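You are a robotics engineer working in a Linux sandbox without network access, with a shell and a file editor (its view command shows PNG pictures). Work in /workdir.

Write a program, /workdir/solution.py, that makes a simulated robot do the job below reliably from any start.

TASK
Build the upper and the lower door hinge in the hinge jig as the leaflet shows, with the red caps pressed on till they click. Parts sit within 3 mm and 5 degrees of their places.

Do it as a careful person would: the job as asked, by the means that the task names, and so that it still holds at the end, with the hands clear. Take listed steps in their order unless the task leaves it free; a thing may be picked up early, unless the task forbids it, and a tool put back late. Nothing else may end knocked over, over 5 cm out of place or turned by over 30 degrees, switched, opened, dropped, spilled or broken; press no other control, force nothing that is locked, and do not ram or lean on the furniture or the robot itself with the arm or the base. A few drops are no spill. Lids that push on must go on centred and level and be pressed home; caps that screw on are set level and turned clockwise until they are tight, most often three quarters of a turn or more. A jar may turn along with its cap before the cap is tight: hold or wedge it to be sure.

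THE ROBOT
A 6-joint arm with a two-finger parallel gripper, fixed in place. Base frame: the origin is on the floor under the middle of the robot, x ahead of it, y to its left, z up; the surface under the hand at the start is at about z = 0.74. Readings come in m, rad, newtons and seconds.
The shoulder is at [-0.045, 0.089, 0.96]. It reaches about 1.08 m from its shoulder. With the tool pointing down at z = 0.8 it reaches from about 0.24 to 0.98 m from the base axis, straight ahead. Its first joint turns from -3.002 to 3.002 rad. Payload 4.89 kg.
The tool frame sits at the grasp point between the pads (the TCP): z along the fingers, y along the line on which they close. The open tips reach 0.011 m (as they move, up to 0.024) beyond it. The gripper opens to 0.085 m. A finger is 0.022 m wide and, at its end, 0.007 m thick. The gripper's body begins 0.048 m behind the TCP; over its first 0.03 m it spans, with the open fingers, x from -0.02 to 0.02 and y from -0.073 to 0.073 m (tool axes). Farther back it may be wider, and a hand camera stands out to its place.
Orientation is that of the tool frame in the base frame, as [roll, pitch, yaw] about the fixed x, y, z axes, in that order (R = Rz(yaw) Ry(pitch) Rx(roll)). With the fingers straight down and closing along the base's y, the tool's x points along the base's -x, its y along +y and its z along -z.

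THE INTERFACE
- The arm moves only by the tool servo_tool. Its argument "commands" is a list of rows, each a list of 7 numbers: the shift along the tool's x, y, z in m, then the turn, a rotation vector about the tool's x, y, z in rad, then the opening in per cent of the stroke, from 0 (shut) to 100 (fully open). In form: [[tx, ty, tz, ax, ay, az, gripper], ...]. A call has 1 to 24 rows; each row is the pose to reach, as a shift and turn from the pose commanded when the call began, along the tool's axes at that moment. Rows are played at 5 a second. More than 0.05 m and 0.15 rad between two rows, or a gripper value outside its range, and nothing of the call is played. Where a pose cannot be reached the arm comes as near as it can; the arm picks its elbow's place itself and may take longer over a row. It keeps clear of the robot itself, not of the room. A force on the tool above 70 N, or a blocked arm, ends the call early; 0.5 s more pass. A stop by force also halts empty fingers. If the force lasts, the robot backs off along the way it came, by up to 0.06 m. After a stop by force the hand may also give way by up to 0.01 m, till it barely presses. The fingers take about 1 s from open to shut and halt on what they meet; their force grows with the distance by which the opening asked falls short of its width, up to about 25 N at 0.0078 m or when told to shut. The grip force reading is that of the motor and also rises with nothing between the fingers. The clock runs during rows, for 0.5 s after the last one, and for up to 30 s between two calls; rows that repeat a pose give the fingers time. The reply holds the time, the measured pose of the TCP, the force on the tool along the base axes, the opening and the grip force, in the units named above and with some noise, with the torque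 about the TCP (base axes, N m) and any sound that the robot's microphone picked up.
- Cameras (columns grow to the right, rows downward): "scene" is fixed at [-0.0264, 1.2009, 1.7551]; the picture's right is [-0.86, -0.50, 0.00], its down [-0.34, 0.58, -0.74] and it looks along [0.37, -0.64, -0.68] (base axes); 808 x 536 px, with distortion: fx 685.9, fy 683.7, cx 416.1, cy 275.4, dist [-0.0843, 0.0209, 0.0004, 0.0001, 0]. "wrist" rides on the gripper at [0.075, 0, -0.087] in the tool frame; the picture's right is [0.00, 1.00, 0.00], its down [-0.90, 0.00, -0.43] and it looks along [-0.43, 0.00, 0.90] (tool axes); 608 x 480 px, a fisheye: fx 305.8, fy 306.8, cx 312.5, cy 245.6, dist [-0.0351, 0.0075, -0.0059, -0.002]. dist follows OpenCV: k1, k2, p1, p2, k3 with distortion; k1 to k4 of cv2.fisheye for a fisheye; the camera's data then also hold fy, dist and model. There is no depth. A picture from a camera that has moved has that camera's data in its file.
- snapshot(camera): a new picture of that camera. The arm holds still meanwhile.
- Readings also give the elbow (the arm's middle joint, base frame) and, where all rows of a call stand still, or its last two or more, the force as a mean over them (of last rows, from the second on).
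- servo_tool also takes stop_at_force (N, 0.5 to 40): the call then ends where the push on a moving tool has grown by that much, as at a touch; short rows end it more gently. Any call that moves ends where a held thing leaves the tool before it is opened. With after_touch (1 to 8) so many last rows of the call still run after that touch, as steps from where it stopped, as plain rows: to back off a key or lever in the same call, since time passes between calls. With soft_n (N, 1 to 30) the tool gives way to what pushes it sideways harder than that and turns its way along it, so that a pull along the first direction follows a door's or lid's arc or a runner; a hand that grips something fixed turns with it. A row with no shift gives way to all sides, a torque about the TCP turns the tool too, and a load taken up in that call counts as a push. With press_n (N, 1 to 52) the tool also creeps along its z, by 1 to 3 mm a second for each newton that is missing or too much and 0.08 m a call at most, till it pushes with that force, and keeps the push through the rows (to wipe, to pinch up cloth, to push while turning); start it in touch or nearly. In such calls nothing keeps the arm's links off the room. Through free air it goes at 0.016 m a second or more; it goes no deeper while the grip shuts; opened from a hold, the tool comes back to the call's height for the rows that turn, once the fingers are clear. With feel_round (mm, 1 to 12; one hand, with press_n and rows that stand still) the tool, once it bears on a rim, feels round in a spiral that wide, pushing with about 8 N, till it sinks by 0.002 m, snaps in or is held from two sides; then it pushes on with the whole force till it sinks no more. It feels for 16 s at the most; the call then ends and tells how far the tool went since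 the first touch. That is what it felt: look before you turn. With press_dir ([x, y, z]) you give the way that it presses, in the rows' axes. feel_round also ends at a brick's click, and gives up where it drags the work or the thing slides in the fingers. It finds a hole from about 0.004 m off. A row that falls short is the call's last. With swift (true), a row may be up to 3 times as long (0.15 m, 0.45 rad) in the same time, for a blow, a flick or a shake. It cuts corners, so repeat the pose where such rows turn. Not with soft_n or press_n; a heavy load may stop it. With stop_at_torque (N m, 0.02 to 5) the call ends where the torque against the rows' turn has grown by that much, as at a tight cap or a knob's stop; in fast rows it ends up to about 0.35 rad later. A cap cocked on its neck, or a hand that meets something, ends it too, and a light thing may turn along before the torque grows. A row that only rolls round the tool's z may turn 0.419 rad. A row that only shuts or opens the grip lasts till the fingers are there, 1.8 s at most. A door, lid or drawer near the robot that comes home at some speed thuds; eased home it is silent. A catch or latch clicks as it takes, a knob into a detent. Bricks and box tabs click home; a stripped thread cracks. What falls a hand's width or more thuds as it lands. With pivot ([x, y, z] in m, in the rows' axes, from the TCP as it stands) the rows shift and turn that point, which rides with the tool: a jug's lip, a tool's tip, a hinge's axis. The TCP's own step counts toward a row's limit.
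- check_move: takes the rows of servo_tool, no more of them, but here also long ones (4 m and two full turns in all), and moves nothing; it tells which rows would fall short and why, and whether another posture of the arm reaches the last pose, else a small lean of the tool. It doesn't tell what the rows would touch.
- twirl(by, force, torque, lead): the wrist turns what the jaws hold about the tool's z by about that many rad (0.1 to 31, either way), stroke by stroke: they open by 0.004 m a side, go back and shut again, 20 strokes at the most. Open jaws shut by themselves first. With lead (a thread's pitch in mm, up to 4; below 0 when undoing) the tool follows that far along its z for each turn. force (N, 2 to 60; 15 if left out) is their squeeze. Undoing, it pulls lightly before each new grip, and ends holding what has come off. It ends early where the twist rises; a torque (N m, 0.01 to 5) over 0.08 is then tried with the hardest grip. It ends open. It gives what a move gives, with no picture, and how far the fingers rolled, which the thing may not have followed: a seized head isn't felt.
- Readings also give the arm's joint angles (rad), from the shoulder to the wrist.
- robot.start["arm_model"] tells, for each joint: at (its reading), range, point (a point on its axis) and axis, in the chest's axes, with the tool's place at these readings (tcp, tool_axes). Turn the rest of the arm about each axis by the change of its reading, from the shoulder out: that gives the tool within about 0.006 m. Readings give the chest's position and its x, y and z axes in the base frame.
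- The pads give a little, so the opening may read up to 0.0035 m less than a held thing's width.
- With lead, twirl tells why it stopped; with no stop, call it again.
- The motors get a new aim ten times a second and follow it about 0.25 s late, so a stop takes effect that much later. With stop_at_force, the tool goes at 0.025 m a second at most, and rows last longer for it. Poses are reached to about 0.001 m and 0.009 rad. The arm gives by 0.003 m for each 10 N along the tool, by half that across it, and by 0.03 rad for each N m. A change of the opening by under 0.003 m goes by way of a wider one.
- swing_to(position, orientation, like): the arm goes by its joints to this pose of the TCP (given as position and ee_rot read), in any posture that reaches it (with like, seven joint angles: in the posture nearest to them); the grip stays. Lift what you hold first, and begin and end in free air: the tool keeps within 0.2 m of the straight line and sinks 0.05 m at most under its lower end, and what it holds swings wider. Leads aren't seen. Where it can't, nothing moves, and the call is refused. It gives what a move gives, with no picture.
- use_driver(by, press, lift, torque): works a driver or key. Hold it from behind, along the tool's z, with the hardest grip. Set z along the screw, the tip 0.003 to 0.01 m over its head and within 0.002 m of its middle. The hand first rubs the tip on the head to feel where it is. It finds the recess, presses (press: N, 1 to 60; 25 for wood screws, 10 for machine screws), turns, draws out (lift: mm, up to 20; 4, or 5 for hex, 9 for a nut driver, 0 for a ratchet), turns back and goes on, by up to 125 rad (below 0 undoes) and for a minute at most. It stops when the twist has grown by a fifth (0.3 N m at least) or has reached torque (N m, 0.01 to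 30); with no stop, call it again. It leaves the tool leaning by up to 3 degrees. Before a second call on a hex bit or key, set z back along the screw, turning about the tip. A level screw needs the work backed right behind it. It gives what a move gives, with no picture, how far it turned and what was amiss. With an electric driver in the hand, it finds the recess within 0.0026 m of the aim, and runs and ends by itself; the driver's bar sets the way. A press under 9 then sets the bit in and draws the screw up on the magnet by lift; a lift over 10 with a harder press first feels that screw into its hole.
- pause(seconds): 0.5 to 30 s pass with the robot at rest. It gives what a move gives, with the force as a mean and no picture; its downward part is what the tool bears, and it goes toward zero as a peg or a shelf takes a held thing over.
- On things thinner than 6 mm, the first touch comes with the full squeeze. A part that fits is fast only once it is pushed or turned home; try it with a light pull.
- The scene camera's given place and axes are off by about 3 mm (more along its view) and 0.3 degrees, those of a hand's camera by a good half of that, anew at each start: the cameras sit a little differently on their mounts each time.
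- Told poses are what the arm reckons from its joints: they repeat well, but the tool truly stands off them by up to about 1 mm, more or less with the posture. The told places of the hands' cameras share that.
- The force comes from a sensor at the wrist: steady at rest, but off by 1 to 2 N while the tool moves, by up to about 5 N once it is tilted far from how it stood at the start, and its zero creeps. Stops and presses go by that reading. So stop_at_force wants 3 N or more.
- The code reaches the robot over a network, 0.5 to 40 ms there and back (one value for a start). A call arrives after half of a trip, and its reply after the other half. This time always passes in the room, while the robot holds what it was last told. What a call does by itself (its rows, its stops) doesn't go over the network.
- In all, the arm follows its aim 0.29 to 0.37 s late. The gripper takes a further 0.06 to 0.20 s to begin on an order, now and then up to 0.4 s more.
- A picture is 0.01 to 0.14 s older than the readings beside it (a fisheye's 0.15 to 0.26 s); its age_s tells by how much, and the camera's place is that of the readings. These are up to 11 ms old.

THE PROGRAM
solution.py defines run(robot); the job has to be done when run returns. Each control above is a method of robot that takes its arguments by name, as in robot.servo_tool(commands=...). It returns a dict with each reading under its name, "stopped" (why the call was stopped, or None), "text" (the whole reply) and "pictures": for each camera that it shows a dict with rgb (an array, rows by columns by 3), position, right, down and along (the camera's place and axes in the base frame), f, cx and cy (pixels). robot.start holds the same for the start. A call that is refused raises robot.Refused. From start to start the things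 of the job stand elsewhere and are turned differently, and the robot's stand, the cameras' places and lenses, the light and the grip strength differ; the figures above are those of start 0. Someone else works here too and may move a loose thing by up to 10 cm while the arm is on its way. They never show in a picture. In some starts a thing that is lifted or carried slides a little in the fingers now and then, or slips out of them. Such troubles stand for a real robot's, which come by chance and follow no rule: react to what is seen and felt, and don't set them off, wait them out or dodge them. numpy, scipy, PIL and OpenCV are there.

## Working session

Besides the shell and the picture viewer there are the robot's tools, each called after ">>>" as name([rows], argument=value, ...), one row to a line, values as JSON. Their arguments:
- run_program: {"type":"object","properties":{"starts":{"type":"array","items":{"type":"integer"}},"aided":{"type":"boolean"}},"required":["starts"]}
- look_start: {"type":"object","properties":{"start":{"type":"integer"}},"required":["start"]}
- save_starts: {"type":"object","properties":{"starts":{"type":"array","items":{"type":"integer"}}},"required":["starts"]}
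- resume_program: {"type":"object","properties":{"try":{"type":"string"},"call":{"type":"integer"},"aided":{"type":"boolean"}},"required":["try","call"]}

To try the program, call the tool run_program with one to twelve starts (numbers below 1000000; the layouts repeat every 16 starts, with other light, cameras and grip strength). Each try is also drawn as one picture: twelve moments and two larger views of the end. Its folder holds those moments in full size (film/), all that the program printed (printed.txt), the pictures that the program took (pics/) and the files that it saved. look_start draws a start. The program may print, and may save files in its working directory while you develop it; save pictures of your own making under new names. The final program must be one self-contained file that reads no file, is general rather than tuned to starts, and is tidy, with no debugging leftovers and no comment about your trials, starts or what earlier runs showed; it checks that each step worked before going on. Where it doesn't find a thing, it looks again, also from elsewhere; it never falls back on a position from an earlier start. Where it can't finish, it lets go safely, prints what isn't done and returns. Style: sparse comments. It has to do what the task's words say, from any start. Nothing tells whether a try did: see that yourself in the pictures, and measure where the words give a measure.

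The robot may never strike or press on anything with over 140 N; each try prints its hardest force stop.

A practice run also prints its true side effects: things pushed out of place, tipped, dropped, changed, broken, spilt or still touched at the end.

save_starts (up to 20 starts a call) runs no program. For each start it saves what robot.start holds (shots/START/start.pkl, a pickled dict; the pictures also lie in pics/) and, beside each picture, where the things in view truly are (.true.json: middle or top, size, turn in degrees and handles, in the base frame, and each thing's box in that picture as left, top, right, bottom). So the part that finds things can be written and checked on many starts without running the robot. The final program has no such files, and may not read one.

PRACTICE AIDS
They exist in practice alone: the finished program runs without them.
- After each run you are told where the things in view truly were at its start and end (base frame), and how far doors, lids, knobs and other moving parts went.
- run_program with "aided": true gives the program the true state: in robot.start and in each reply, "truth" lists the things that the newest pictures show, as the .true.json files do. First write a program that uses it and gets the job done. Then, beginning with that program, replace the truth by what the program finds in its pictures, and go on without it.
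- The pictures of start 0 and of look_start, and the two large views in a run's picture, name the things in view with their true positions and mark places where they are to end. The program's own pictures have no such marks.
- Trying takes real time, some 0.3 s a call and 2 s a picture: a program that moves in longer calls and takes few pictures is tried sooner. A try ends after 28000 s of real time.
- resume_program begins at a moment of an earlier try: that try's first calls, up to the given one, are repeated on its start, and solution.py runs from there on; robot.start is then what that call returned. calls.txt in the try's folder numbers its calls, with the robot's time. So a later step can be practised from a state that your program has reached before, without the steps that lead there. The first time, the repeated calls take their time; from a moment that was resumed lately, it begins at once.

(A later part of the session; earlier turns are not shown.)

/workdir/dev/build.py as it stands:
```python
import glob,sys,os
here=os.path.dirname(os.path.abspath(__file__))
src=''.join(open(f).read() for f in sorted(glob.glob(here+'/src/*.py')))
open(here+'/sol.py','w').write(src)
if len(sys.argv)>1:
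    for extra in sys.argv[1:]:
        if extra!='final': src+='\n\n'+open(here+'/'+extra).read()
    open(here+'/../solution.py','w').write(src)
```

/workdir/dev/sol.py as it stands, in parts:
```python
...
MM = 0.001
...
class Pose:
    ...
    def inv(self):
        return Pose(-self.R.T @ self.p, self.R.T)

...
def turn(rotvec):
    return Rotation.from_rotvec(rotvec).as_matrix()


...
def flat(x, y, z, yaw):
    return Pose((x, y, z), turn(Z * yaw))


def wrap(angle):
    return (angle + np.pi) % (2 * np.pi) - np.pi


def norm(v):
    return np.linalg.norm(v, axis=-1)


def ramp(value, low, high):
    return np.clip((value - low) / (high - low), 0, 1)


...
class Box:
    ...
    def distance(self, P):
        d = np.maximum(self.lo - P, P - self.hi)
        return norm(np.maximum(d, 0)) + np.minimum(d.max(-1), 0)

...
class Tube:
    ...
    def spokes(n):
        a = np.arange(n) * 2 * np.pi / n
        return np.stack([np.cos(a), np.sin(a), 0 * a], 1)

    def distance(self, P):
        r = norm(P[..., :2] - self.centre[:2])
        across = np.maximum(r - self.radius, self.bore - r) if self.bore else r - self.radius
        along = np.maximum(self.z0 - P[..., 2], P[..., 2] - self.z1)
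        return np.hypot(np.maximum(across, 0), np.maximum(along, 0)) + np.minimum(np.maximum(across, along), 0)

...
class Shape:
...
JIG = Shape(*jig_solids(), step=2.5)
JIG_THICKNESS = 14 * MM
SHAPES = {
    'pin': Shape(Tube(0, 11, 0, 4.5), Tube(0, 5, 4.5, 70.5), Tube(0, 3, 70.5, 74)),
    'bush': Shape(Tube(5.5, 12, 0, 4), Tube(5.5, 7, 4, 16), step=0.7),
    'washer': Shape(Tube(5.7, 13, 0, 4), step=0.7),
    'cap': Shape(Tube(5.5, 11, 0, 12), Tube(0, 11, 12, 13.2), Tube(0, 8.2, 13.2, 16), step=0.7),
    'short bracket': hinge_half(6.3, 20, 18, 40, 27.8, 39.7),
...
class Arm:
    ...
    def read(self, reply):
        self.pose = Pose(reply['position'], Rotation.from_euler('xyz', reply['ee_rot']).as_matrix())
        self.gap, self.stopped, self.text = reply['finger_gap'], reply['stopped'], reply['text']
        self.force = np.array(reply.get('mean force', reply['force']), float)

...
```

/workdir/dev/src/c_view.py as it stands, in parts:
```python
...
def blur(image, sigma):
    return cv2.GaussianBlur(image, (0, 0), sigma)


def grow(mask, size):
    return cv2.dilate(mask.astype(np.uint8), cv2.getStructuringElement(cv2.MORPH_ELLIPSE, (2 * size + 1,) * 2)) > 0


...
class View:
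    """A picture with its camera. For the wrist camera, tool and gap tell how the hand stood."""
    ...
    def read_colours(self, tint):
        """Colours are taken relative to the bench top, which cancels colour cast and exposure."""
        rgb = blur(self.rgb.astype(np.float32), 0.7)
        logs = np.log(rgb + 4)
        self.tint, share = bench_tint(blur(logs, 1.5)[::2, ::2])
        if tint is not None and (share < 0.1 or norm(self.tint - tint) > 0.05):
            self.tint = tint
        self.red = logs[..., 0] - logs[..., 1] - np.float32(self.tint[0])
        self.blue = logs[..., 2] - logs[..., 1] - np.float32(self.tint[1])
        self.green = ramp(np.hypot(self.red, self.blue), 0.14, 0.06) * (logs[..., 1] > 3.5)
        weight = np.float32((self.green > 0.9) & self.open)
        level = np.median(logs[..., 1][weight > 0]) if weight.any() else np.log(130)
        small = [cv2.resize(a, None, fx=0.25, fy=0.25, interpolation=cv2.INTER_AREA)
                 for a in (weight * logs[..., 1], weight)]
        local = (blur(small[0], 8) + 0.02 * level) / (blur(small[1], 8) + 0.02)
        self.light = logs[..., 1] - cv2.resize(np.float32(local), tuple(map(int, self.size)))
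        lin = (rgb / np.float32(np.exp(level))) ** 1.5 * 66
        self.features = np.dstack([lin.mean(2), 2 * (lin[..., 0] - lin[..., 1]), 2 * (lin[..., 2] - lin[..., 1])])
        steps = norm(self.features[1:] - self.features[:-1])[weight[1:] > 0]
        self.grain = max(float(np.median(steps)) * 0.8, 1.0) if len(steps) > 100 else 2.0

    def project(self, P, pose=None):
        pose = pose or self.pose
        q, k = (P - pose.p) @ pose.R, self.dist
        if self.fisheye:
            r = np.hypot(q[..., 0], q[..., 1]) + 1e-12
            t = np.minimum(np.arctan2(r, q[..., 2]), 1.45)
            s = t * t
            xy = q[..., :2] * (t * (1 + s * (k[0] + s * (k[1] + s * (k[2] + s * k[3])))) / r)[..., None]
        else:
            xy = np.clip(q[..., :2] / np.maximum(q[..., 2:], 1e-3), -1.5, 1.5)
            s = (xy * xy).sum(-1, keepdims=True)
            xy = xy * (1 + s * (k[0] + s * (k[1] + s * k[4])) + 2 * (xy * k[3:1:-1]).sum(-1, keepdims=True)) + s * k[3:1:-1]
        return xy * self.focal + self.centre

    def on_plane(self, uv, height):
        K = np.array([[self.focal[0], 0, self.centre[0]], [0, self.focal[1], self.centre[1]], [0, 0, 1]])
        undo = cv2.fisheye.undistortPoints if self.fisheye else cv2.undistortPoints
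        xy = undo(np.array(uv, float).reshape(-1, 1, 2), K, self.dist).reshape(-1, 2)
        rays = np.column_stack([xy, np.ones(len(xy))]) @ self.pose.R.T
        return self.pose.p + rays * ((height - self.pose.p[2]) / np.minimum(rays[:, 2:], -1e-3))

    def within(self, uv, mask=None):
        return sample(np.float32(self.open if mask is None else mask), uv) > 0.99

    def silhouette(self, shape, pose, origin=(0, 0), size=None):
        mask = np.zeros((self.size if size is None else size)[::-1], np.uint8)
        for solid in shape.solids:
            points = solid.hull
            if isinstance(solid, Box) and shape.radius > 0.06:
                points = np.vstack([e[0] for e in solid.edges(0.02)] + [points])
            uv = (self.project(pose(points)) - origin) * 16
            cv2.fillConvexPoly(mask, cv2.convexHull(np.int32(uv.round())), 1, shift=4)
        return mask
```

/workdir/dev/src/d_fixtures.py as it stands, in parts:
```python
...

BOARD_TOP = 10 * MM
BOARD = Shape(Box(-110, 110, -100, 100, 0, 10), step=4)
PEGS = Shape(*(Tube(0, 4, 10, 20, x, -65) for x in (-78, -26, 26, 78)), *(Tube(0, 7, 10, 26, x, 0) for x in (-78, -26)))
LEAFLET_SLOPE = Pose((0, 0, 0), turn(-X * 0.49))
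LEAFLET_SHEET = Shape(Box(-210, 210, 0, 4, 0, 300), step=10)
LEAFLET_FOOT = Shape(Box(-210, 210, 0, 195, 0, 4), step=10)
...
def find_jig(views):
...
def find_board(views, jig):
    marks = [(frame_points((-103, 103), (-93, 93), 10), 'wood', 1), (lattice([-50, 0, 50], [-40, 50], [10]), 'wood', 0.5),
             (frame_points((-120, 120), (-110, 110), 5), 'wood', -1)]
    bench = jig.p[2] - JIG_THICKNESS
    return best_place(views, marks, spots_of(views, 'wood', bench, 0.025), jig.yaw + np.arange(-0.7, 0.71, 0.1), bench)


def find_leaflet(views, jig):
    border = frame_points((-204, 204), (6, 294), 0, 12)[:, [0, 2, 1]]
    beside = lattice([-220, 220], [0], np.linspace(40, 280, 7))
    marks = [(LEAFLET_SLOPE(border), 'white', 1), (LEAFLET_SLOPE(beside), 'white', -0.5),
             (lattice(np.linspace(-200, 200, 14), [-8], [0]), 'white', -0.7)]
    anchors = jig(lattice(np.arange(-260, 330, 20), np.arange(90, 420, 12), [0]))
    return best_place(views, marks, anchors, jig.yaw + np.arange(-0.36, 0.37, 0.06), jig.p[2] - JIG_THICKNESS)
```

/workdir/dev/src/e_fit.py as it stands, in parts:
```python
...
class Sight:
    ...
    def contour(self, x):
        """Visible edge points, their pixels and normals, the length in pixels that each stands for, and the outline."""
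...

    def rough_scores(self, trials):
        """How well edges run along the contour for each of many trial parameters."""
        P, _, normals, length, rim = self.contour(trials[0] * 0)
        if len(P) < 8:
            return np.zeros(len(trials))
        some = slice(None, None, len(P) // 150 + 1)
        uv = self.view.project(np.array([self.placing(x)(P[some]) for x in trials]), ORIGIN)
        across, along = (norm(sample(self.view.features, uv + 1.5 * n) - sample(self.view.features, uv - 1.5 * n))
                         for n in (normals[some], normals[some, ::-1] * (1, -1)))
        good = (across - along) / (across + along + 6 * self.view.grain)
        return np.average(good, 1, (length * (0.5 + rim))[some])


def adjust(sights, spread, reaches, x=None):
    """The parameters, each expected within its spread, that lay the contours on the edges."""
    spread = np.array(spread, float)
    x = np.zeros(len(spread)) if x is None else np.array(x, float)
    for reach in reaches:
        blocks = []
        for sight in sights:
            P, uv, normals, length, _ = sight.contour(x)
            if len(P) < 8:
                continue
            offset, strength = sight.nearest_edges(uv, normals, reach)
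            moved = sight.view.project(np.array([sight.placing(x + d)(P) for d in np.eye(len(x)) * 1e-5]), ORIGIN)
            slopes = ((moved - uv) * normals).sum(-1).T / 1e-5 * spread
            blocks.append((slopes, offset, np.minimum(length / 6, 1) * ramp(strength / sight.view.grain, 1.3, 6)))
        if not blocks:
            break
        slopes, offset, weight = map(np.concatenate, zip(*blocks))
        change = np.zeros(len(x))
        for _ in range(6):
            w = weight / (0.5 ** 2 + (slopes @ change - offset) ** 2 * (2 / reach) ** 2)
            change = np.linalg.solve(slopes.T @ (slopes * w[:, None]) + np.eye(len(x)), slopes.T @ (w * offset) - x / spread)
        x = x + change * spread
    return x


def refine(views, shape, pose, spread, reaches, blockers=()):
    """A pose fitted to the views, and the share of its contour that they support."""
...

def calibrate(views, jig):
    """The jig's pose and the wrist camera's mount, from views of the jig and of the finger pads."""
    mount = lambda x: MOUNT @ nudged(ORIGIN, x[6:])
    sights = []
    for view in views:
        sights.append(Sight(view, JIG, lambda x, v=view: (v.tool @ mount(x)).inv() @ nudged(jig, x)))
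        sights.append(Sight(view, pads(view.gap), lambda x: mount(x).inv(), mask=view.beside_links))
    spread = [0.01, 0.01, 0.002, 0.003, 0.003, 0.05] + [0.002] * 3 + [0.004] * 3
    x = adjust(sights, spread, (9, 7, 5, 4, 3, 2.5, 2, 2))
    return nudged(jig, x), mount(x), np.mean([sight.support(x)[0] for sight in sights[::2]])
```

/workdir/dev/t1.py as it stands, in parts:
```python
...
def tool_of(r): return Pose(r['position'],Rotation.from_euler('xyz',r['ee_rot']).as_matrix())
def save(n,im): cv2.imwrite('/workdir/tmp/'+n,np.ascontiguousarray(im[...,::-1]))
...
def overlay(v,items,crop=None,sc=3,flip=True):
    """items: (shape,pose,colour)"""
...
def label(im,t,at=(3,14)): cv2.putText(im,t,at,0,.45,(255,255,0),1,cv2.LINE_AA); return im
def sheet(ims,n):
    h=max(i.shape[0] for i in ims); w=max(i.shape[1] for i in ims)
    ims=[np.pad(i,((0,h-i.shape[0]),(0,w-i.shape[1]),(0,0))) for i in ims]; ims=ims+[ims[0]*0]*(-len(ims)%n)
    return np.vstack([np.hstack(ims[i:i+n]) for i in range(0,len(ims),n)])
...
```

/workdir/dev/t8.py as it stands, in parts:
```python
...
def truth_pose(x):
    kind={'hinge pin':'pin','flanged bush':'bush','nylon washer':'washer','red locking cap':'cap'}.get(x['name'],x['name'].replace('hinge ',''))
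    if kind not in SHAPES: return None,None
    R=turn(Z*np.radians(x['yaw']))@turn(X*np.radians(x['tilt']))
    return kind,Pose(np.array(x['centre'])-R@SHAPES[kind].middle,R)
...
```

View /workdir/tmp/a.png

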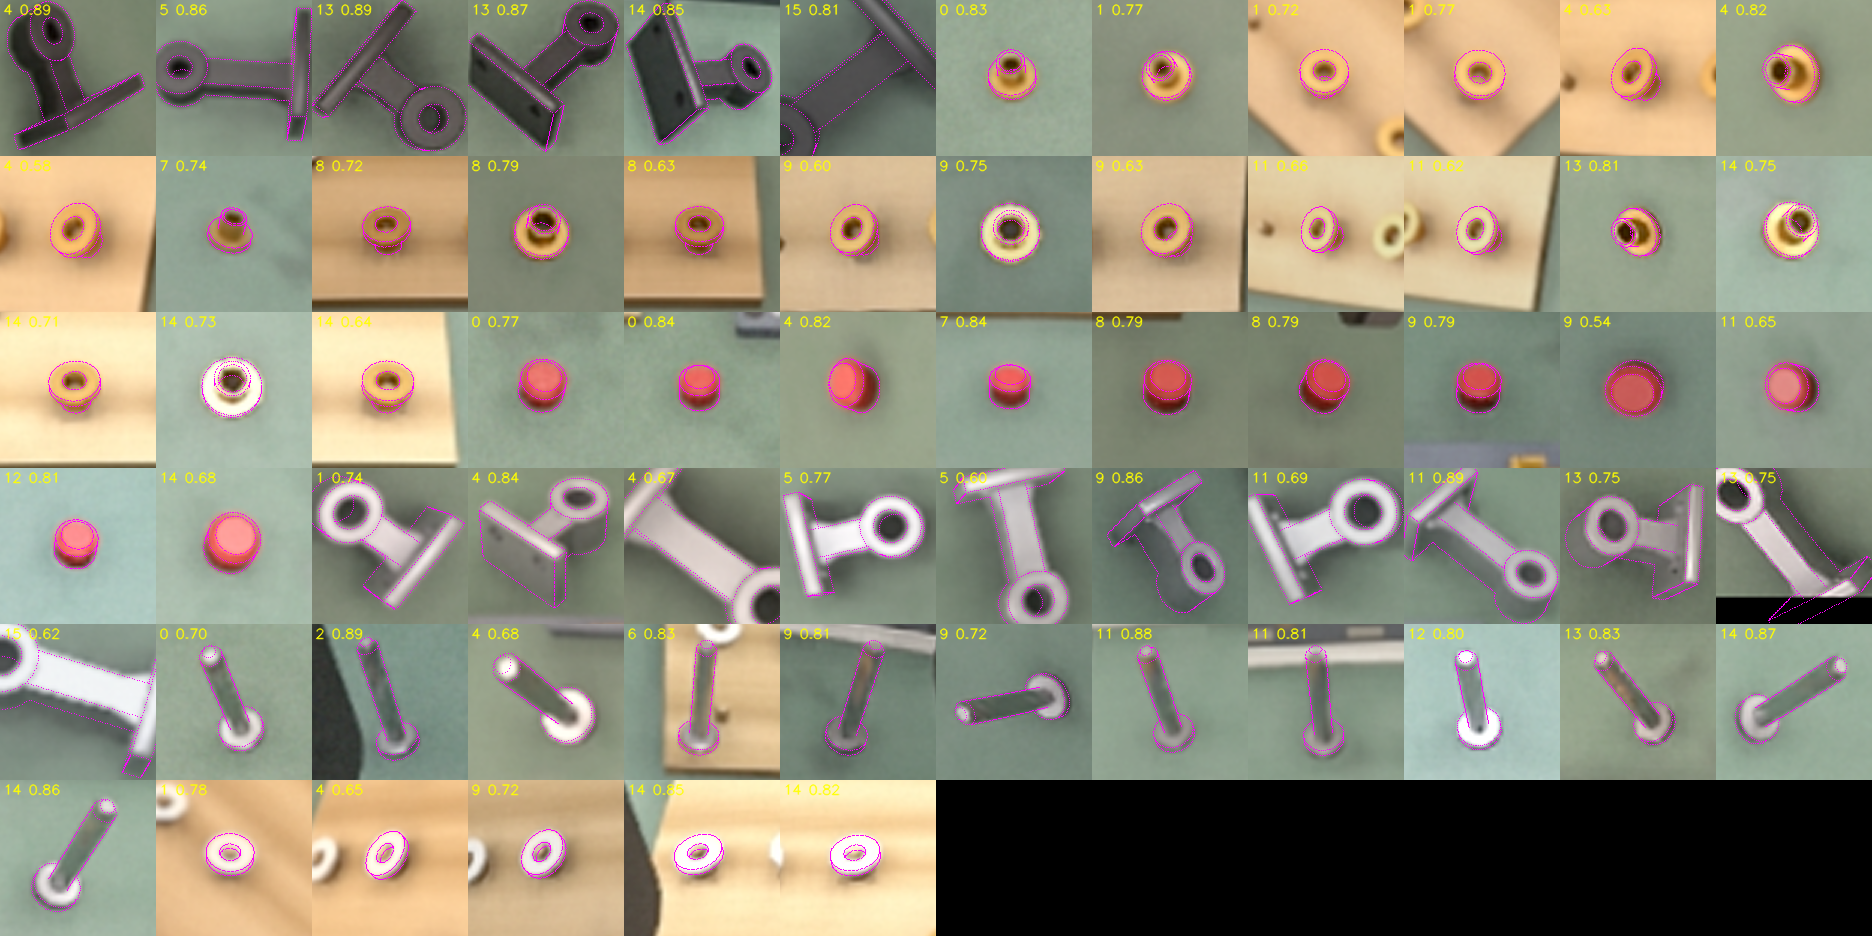

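```bash
cd /workdir/dev; python - <<'E'
s=open('src/e_fit.py').read()
a=s.index("    def rough_scores"); b=s.index("def adjust")
s=s[:a].rstrip()+"\n\n\n"+s[b:]
s=s.replace('''def calibrate(''','''class Patch:
    """A piece of a picture in which contours are slid about to find where they fit best."""

    def __init__(self, view, centre, radius, zoom, figure, known):
        self.view, self.zoom, self.size = view, zoom, np.full(2, int(2 * radius * zoom) + 1)
        self.origin = np.asarray(centre, float) - radius
        warp = np.float32([[1 / zoom, 0, self.origin[0]], [0, 1 / zoom, self.origin[1]]])
        self.field = cv2.warpAffine(np.dstack([view.edge_field(0.75 / zoom), 2 * figure - 1]) * known[..., None], warp,
                                    tuple(map(int, self.size)), flags=cv2.INTER_LINEAR | cv2.WARP_INVERSE_MAP)

    def slide(self, shape, pose, limit, filled=0.4):
        """The best score of the shape within limit pixels of its pose, and the shift in pixels that gives it."""
        P, T, rim = shape.contour(pose.inv()(self.view.pose.p))
        uv = self.view.project(pose(P))
        along = self.view.project(pose(P + shape.step * T)) - uv
        q = ((uv - self.origin) * self.zoom).round().astype(int)
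        corner, size = q.min(0) - 3, np.ptp(q, axis=0) + 7
        low = np.maximum(corner - int(limit * self.zoom) - 1, 0)
        high = np.minimum(corner + size + int(limit * self.zoom) + 1, self.size)
        if (high - low < size).any():
            return -1.0, np.zeros(2)
        template = np.zeros((size[1], size[0], 3), np.float32)
        weight, angle = norm(along) * (0.5 + rim), 2 * np.arctan2(-along[:, 0], along[:, 1])
        votes = np.column_stack([np.cos(angle), np.sin(angle), 0 * angle]) * (weight / weight.sum())[:, None]
        np.add.at(template, tuple((q - corner).T[::-1]), votes * (1 - filled))
        inside = self.view.silhouette(shape, pose, self.origin + corner / self.zoom, size, self.zoom) > 0
        ring = grow(inside, 3) & ~inside
        template[..., 2] = filled * (0.6 * inside / max(inside.sum(), 1) - 0.4 * ring / max(ring.sum(), 1))
        scores = cv2.matchTemplate(self.field[low[1]:high[1], low[0]:high[0]], template, cv2.TM_CCORR)
        _, best, _, where = cv2.minMaxLoc(scores)
        return best, (low + where - corner) / self.zoom


def calibrate(''')
open('src/e_fit.py','w').write(s)
s=open('src/c_view.py').read()
s=s.replace("origin=(0, 0), size=None):","origin=(0, 0), size=None, zoom=1):").replace("(self.project(pose(points)) - origin) * 16","(self.project(pose(points)) - origin) * zoom * 16")
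s=s.replace('''    def project(self''','''    def edge_field(self, sigma):
        """The doubled angle of the edges' normals as a vector, of length 1 at a clear edge."""
        across, along = self.slopes
        parts = np.dstack([(across ** 2 - along ** 2).sum(2), 2 * (across * along).sum(2), (across ** 2 + along ** 2).sum(2)])
        parts = blur(parts, sigma)
        return parts[..., :2] / (parts[..., 2:] + np.float32(2.2 * self.grain) ** 2)

    def project(self''')
s=s.replace("""        steps = norm(""","""        self.slopes = [cv2.Sobel(self.features, -1, i, 1 - i, scale=1 / 8) for i in (1, 0)]
        steps = norm(""")
open('src/c_view.py','w').write(s)
E
cat > src/f_parts.py <<'E'


# ---------------------------------------------------------------- the loose parts

UPRIGHT, INVERTED = 0, 1
ROUND = ('pin', 'bush', 'washer', 'cap')
WORK_AREA = ((-475, 650), (-338, 460))
ROOM = Shape(Box(-2000, 655, 465, 600, -14, 1500), Box(655, 800, -900, 600, -14, 1500),
             Box(-690, -478, -68, 158, -14, 40), Box(-2000, -550, -68, 158, -14, 105), Box(-2000, -690, -340, 465, -14, 280),
             step=400)


def resting(kind, down):
    """The part's pose on a table when this direction of its own points down; its middle is over the origin."""
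    down, shape = np.array(down) / norm(np.array(down)), SHAPES[kind]
    axis = np.cross(down, -Z) if abs(down[2]) < 1 else Y
    R = turn(axis / norm(axis) * np.arccos(-down[2]))
    return Pose(-(R @ shape.middle) * (1, 1, 0) - Z * (shape.hull @ R[2]).min(), R)


def ways_to_rest(kind):
    if kind in ROUND:
        return {'pin': [-Z, (1, 0, 0.091)], 'bush': [-Z, Z, (1, 0, 0.417)], 'washer': [-Z], 'cap': [-Z, Z, X]}[kind]
    eye, _, plate = SHAPES[kind].solids
    side, top = (plate.hi[0] - eye.radius) / (plate.lo[1] + 3 * MM), (plate.hi[2] - eye.z1) / (plate.lo[1] + eye.radius)
    return [-Z, (0, -top, 1), Y, (1, -side, 0), (-1, -side, 0)]


RESTS = {kind: [resting(kind, down) for down in ways_to_rest(kind)] for kind in SHAPES}


class Part:
    def __init__(self, kind, rest, pose, quality=1.0, distance=0.0):
        self.kind, self.rest, self.pose, self.quality, self.distance = kind, rest, pose, quality, distance
        self.shape = SHAPES[kind]

    @property
    def middle(self):
        return self.pose(self.shape.middle)

    @property
    def spins(self):
        """Whether it looks the same at any turn about the vertical."""
        return self.kind in ROUND and abs(RESTS[self.kind][self.rest].R[2, 2]) > 0.99


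class World:
    """What is known of the bench: the fixtures, the loose parts and the parts in the jig."""

    def __init__(self, jig):
        self.jig, self.board, self.leaflet = jig, None, None
        self.loose, self.built = [], []

    @property
    def bench(self):
        return self.jig.p[2] - JIG_THICKNESS

    def floor(self, point):
        if self.board is not None and BOARD.distance(self.board.inv()(point) * (1, 1, 0) + Z * MM) < 0:
            return self.bench + BOARD_TOP
        return self.jig.p[2] if JIG.solids[0].distance(self.jig.inv()(point) * (1, 1, 0) - Z * MM) < 0 else self.bench

    def heights(self, kind, point):
        """The heights at which a part may rest about here."""
        levels = {self.floor(point + d) for d in Tube.spokes(4) * 0.012}
        if kind == 'washer' and self.board is not None and PEGS.distance(self.board.inv()(point) * (1, 1, 0) + Z * 0.015) < 0.03:
            levels.add(self.bench + WASHER_SEAT)
        return levels

    def tall_things(self):
        things = [(JIG, self.jig), (ROOM, self.jig)] + [(part.shape, part.pose) for part in self.built]
        return things + ([] if self.leaflet is None else [(LEAFLET_SHEET, self.leaflet @ LEAFLET_SLOPE)])

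    def free_area(self, view):
        """The pixels that show the work area, away from the hand and the fixtures."""
        (x0, x1), (y0, y1) = WORK_AREA
        t = np.linspace(0, 1, 60)[:, None]
        corners = np.array([(x0, y0, -14), (x1, y0, -14), (x1, y1, -14), (x0, y1, -14), (x0, y0, -14)]) * MM
        border = self.jig(np.vstack([a + t * (b - a) for a, b in zip(corners, corners[1:])]))
        area = cv2.fillPoly(np.zeros(view.open.shape, np.uint8), [np.int32(view.project(border).round())], 1) > 0
        fixtures = [(JIG, self.jig)] + [(part.shape, part.pose) for part in self.built]
        if self.leaflet is not None:
            fixtures += [(LEAFLET_SHEET, self.leaflet @ LEAFLET_SLOPE), (LEAFLET_FOOT, self.leaflet)]
        return area & view.open & ~grow(sum(view.silhouette(*fixture) for fixture in fixtures) > 0, 2)

    def figure(self, view):
        """How unlike the bench or the board each pixel is."""
        figure = np.maximum(ramp(np.hypot(view.red, view.blue), 0.07, 0.15), ramp(abs(view.light + 0.1), 0.45, 0.75))
        if self.board is not None:
            board = view.silhouette(BOARD, self.board) > 0
            inner = ~grow(~board, 2) & view.open
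            if inner.sum() > 100:
                maps = np.dstack([view.red / 0.13, view.blue / 0.16, (view.light - np.median(view.light[inner])) / 0.45])
                unlike = ramp(norm(maps - np.median(maps[inner], 0)), 0.7, 1.3)
                figure = np.where(inner, unlike, np.where(grow(board, 3), np.minimum(figure, unlike) * 0.6, figure))
        return np.float32(figure)


def finish_match(view, kind, pixels):
    """How well the colours of the pixels suit the kind of part, from 0 to 1."""
    red, blue, light = view.red[pixels], view.blue[pixels], view.light[pixels]
    if not len(red):
        return 0.0
    scarlet = red + blue > 0.55
    grey = (abs(red - 0.15) < 0.14) & (abs(blue - 0.14) < 0.12)
    if kind == 'cap':
        return ramp(scarlet.mean(), 0.15, 0.5)
    if kind == 'bush':
        return ramp(((blue < -0.3) & (red > 0.25) & ~scarlet).mean(), -0.05, 0.15) * ramp(scarlet.mean(), 0.3, 0.1)
    if kind == 'washer':
        return ramp((grey & (light > 0.1)).mean(), 0.15, 0.4)
    if kind == 'pin':
        return ramp(grey.mean(), 0.03, 0.15) * ramp((light < -0.8).mean(), 0.6, 0.3) * ramp((blue < -0.4).mean(), 0.3, 0.15)
    pale = (light > -0.3).mean()
    plain = ramp(((red < 0.35) & (blue > -0.15)).mean(), 0.5, 0.8)
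    return plain * (ramp(pale, 0.55, 0.25) if 'bracket' in kind else ramp(pale, 0.1, 0.3) * ramp(grey.mean(), 0.3, 0.6))


def settle_on_edges(views, world, part):
    """The part fitted to the edges; its quality then tells how well edges and colours bear it out."""
    tilt = 0.002 if part.rest == UPRIGHT or part.spins else 0.05
    spread = (0.004, 0.004, 0.4 * MM, tilt, tilt, 1e-4 if part.spins else 0.1)
    scale = max(view.focal[0] / norm(view.pose.p - part.middle) for view in views) * MM
    reaches = np.maximum(np.array([3, 2, 1.4, 1]) * scale, 2)
    pose, share = refine(views, part.shape, part.pose, spread, reaches, world.tall_things()[2:])
    colour = max(finish_match(v, part.kind, (v.silhouette(part.shape, pose) > 0) & v.open) for v in views)
    return Part(part.kind, part.rest, pose, share * (0.5 + 0.5 * colour), min(norm(v.pose.p - pose.p) for v in views))


def evidence(part):
    return (part.quality - 0.4) * part.shape.radius ** 0.7


def guesses(view, world, patch, pixels, area, odd):
    """The likeliest pose of each kind of part, in each way of resting, for a blob of pixels."""
    centre, limit = np.mean(pixels[::-1], 1), max(np.ptp(pixels, axis=1)) / 2 + 6 / patch.zoom
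    spot = view.on_plane(centre, world.bench + 0.015)[0]
    for kind, shape in SHAPES.items():
        if finish_match(view, kind, pixels) < 0.2 and kind != 'bush' or kind not in ROUND and area < 400 * MM ** 2:
            continue
        for (rest, lie), height in itertools.product(enumerate(RESTS[kind]), world.heights(kind, spot)):
            part = Part(kind, rest, lie)
            if odd == (rest == UPRIGHT or (kind, rest) == ('bush', INVERTED)):
                continue
            level = height + lie(shape.middle)[2]
            trials = []
            for yaw in [0] if part.spins else np.arange(0, 2 * np.pi, np.pi / (9 if kind in ('bush', 'cap') else 18)):
                x, y, _ = view.on_plane(centre, level)[0]
                score, shift = patch.slide(shape, flat(x, y, height, yaw) @ lie, limit)
                trials.append((score, yaw, centre + shift))
            _, yaw, middle = max(trials, key=lambda trial: trial[0])
            for _ in range(2):
                x, y, _ = view.on_plane(middle, level)[0]
                score, shift = patch.slide(shape, flat(x, y, height, yaw) @ lie, 8 / patch.zoom)
                middle = middle + shift
            x, y, _ = view.on_plane(middle, level)[0]
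            part.pose, part.quality = flat(x, y, height, yaw) @ lie, score
            if score > 0.15 and height in world.heights(kind, part.middle):
                yield part


def find_parts(view, world, near=None, within=np.inf):
    """The loose parts that a view shows, or those within a distance of a point."""
    known, figure = world.free_area(view), world.figure(view)
    left = cv2.morphologyEx(np.uint8((figure > 0.5) & known), cv2.MORPH_CLOSE, np.ones((3, 3)))
    found = []
    while True:
        count, labels, stats, centres = cv2.connectedComponentsWithStats(left)
        if count < 2:
            return found
        spots = view.on_plane(centres[1:], world.bench + 0.015)
        scales = view.focal[0] / norm(spots - view.pose.p)
        areas = stats[1:, 4] / scales ** 2
        wanted = (areas > 30 * MM ** 2) & (stats[1:, 4] > 14) & (scales > 0.36 / MM)
        if near is not None:
            wanted &= norm((spots - near)[:, :2]) < within + np.sqrt(areas) / 2
        if not wanted.any():
            return found
        k = np.argmax(areas * wanted)
        pixels = np.nonzero(labels == k + 1)
        radius = min(max(stats[k + 1, 2:4]) / 2 + 0.06 * scales[k], 260)
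        patch = Patch(view, centres[k + 1], radius, min(1, 800 / scales[k]), figure, np.float32(known))
        fitted = []
        for odd in (False, True):
            likely = sorted(guesses(view, world, patch, pixels, areas[k], odd), key=lambda part: -part.quality)
            fitted += [settle_on_edges([view], world, part) for part in likely[:4]]
            best = max(fitted, key=evidence, default=None)
            covered = grow(view.silhouette(best.shape, best.pose), 3) if best else None
            if areas[k] < 150 * MM ** 2 or best and best.quality > 0.62 and covered[pixels].mean() > 0.7:
                break
        if best and best.quality > 0.5 and covered[pixels].any():
            found.append(best)
            left[covered], known[covered & (view.silhouette(best.shape, best.pose) > 0)] = 0, False
        else:
            left[pixels] = 0
E
sed -i 's/^BOARD_TOP = 10 \* MM/BOARD_TOP, WASHER_SEAT = 10 * MM, 19 * MM/' src/d_fixtures.py
python build.py; cat > t9.py <<'E'
from t1 import *
from t8 import truth_pose
import json,time,sys
def truths(path):
    out=[]
    for x in json.load(open(path))['things']:
        k,P=truth_pose(x)
        if k: out.append((k,x['tilt'],np.array(x['centre']),x['yaw']))
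    return out
def judge(found,T,v,known):
    msgs=[];used=set()
    for f in found:
        d=[norm((f.middle-t[2])[:2]) for t in T]; i=int(np.argmin(d)) if d else None
        tilt=np.degrees(np.arccos(np.clip(f.pose.R[2,2],-1,1)))
        if i is None or d[i]>0.02: msgs.append(f'FALSE {f.kind}/{f.rest} q{f.quality:.2f} d{f.distance:.2f}'); continue
        t=T[i]; used.add(i)
        if t[0]!=f.kind or abs(tilt-t[1])>20 or (f.kind not in ROUND and abs(wrap(f.pose.yaw-np.radians(t[3])))>.2): msgs.append(f'WRONG {t[0]}/{t[1]} as {f.kind}/{f.rest} q{f.quality:.2f} d{f.distance:.2f}')
    for i,t in enumerate(T):
        if i not in used and v.within(v.project(t[2][None]),known)[0] and v.focal[0]/norm(t[2]-v.pose.p)>500: msgs.append(f'MISS {t[0]}/{t[1]} d{norm(t[2]-v.pose.p):.2f}')
    return msgs
if __name__=='__main__':
    ims=[]
    for s in map(int,sys.argv[1:] or range(16)):
        if s==8: continue
        d=pickle.load(open(f'../shots/{s}/start.pkl','rb')); sv=View(d['pictures']['scene']); v=View(d['pictures']['wrist'],tool_of(d))
        J,q=find_jig([sv]); J2,q2=find_jig([v])
        if q2>.45: J=J2
        W=World(J); W.board,_=find_board([v,sv],J); W.leaflet,_=find_leaflet([v,sv],J)
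        W.board,_=refine([v],BOARD,W.board,(.005,.005,1e-4,1e-4,1e-4,.03),(6,4,3,2))
        t=time.time(); F=find_parts(v,W); known=W.free_area(v)
        print(s,len(F),round(time.time()-t,1),judge(F,truths(f'../shots/{s}/pics/000_wrist.true.json'),v,known),[round(f.quality,2) for f in F])
        im=overlay(v,[(f.shape,f.pose,(255,0,255)) for f in F],None,1,False); im[grow(~known,1)&known]=(0,255,255); ims.append(label(im,str(s)))
    save('a.png',sheet(ims[:9],3)); save('b.png',sheet(ims[9:] or ims,3))
E
python t9.py
```

```text
0 12 4.3 [] [np.float64(0.86), np.float64(0.88), np.float64(0.72), np.float64(0.84), np.float64(0.77), np.float64(0.83), np.float64(0.77), np.float64(0.74), np.float64(0.83), np.float64(0.74), np.float64(0.79), np.float64(0.79)]
1 13 6.1 ['WRONG short bracket/0 as long bracket/0 q0.88 d0.71', 'WRONG bush/0 as bush/1 q0.83 d0.44', 'WRONG cap/0 as cap/1 q0.57 d0.52', 'FALSE pin/1 q0.50 d0.45'] [np.float64(0.73), np.float64(0.82), np.float64(0.88), np.float64(0.75), np.float64(0.83), np.float64(0.82), np.float64(0.81), np.float64(0.77), np.float64(0.76), np.float64(0.71), np.float64(0.77), np.float64(0.57), np.float64(0.5)]
2 4 0.7 ['WRONG short leaf/0 as short leaf/0 q0.79 d0.75', 'WRONG bush/180 as bush/0 q0.62 d0.62'] [np.float64(0.83), np.float64(0.79), np.float64(0.89), np.float64(0.62)]
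3 8 5.3 ['WRONG bush/180 as bush/0 q0.70 d0.61'] [np.float64(0.87), np.float64(0.82), np.float64(0.81), np.float64(0.78), np.float64(0.8), np.float64(0.7), np.float64(0.65), np.float64(0.77)]
4 11 4.9 ['WRONG bush/180 as bush/0 q0.63 d0.42', 'MISS bush/0 d0.53', 'MISS washer/0 d0.53', 'MISS cap/0 d0.54'] [np.float64(0.67), np.float64(0.84), np.float64(0.88), np.float64(0.89), np.float64(0.82), np.float64(0.71), np.float64(0.83), np.float64(0.65), np.float64(0.63), np.float64(0.83), np.float64(0.73)]
5 11 14.5 ['WRONG long leaf/0 as long leaf/1 q0.82 d0.43', 'WRONG bush/180 as bush/0 q0.69 d0.72', 'WRONG washer/0 as pin/1 q0.57 d0.77'] [np.float64(0.82), np.float64(0.87), np.float64(0.78), np.float64(0.87), np.float64(0.69), np.float64(0.83), np.float64(0.74), np.float64(0.84), np.float64(0.75), np.float64(0.86), np.float64(0.57)]
6 7 2.6 ['MISS pin/0 d0.58', 'MISS bush/0 d0.61'] [np.float64(0.84), np.float64(0.75), np.float64(0.83), np.float64(0.8), np.float64(0.8), np.float64(0.83), np.float64(0.72)]
7 7 1.4 [] [np.float64(0.8), np.float64(0.78), np.float64(0.84), np.float64(0.72), np.float64(0.71), np.float64(0.71), np.float64(0.73)]
9 12 2.7 ['WRONG bush/180 as bush/0 q0.65 d0.45', 'MISS washer/0 d0.52'] [np.float64(0.84), np.float64(0.86), np.float64(0.91), np.float64(0.8), np.float64(0.77), np.float64(0.54), np.float64(0.75), np.float64(0.65), np.float64(0.63), np.float64(0.79), np.float64(0.79), np.float64(0.82)]
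10 8 1.6 ['WRONG washer/0 as bush/1 q0.75 d0.65'] [np.float64(0.86), np.float64(0.81), np.float64(0.83), np.float64(0.75), np.float64(0.78), np.float64(0.72), np.float64(0.79), np.float64(0.76)]
11 15 12.2 ['WRONG short bracket/0 as long bracket/0 q0.81 d0.55', 'WRONG bush/180 as bush/0 q0.70 d0.52', 'WRONG bush/180 as bush/0 q0.75 d0.49', 'FALSE pin/1 q0.53 d0.68'] [np.float64(0.88), np.float64(0.9), np.float64(0.7), np.float64(0.81), np.float64(0.84), np.float64(0.84), np.float64(0.66), np.float64(0.83), np.float64(0.72), np.float64(0.8), np.float64(0.7), np.float64(0.82), np.float64(0.88), np.float64(0.75), np.float64(0.53)]
12 12 2.2 [] [np.float64(0.85), np.float64(0.79), np.float64(0.67), np.float64(0.81), np.float64(0.82), np.float64(0.81), np.float64(0.8), np.float64(0.82), np.float64(0.8), np.float64(0.83), np.float64(0.69), np.float64(0.82)]
13 13 22.0 ['WRONG washer/0 as pin/1 q0.72 d0.65', 'WRONG bush/180 as bush/0 q0.74 d0.58'] [np.float64(0.87), np.float64(0.76), np.float64(0.75), np.float64(0.88), np.float64(0.72), np.float64(0.71), np.float64(0.85), np.float64(0.82), np.float64(0.84), np.float64(0.85), np.float64(0.81), np.float64(0.74), np.float64(0.81)]
14 16 15.1 ['WRONG short bracket/0 as long bracket/0 q0.74 d0.57', 'WRONG bush/180 as bush/0 q0.69 d0.44', 'FALSE bush/2 q0.68 d0.60', 'FALSE pin/1 q0.53 d0.52', 'FALSE bush/1 q0.57 d0.63'] [np.float64(0.85), np.float64(0.74), np.float64(0.91), np.float64(0.86), np.float64(0.88), np.float64(0.71), np.float64(0.69), np.float64(0.69), np.float64(0.76), np.float64(0.82), np.float64(0.63), np.float64(0.86), np.float64(0.87), np.float64(0.68), np.float64(0.53), np.float64(0.57)]
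15 6 11.6 [] [np.float64(0.63), np.float64(0.84), np.float64(0.81), np.float64(0.76), np.float64(0.87), np.float64(0.6)]
```

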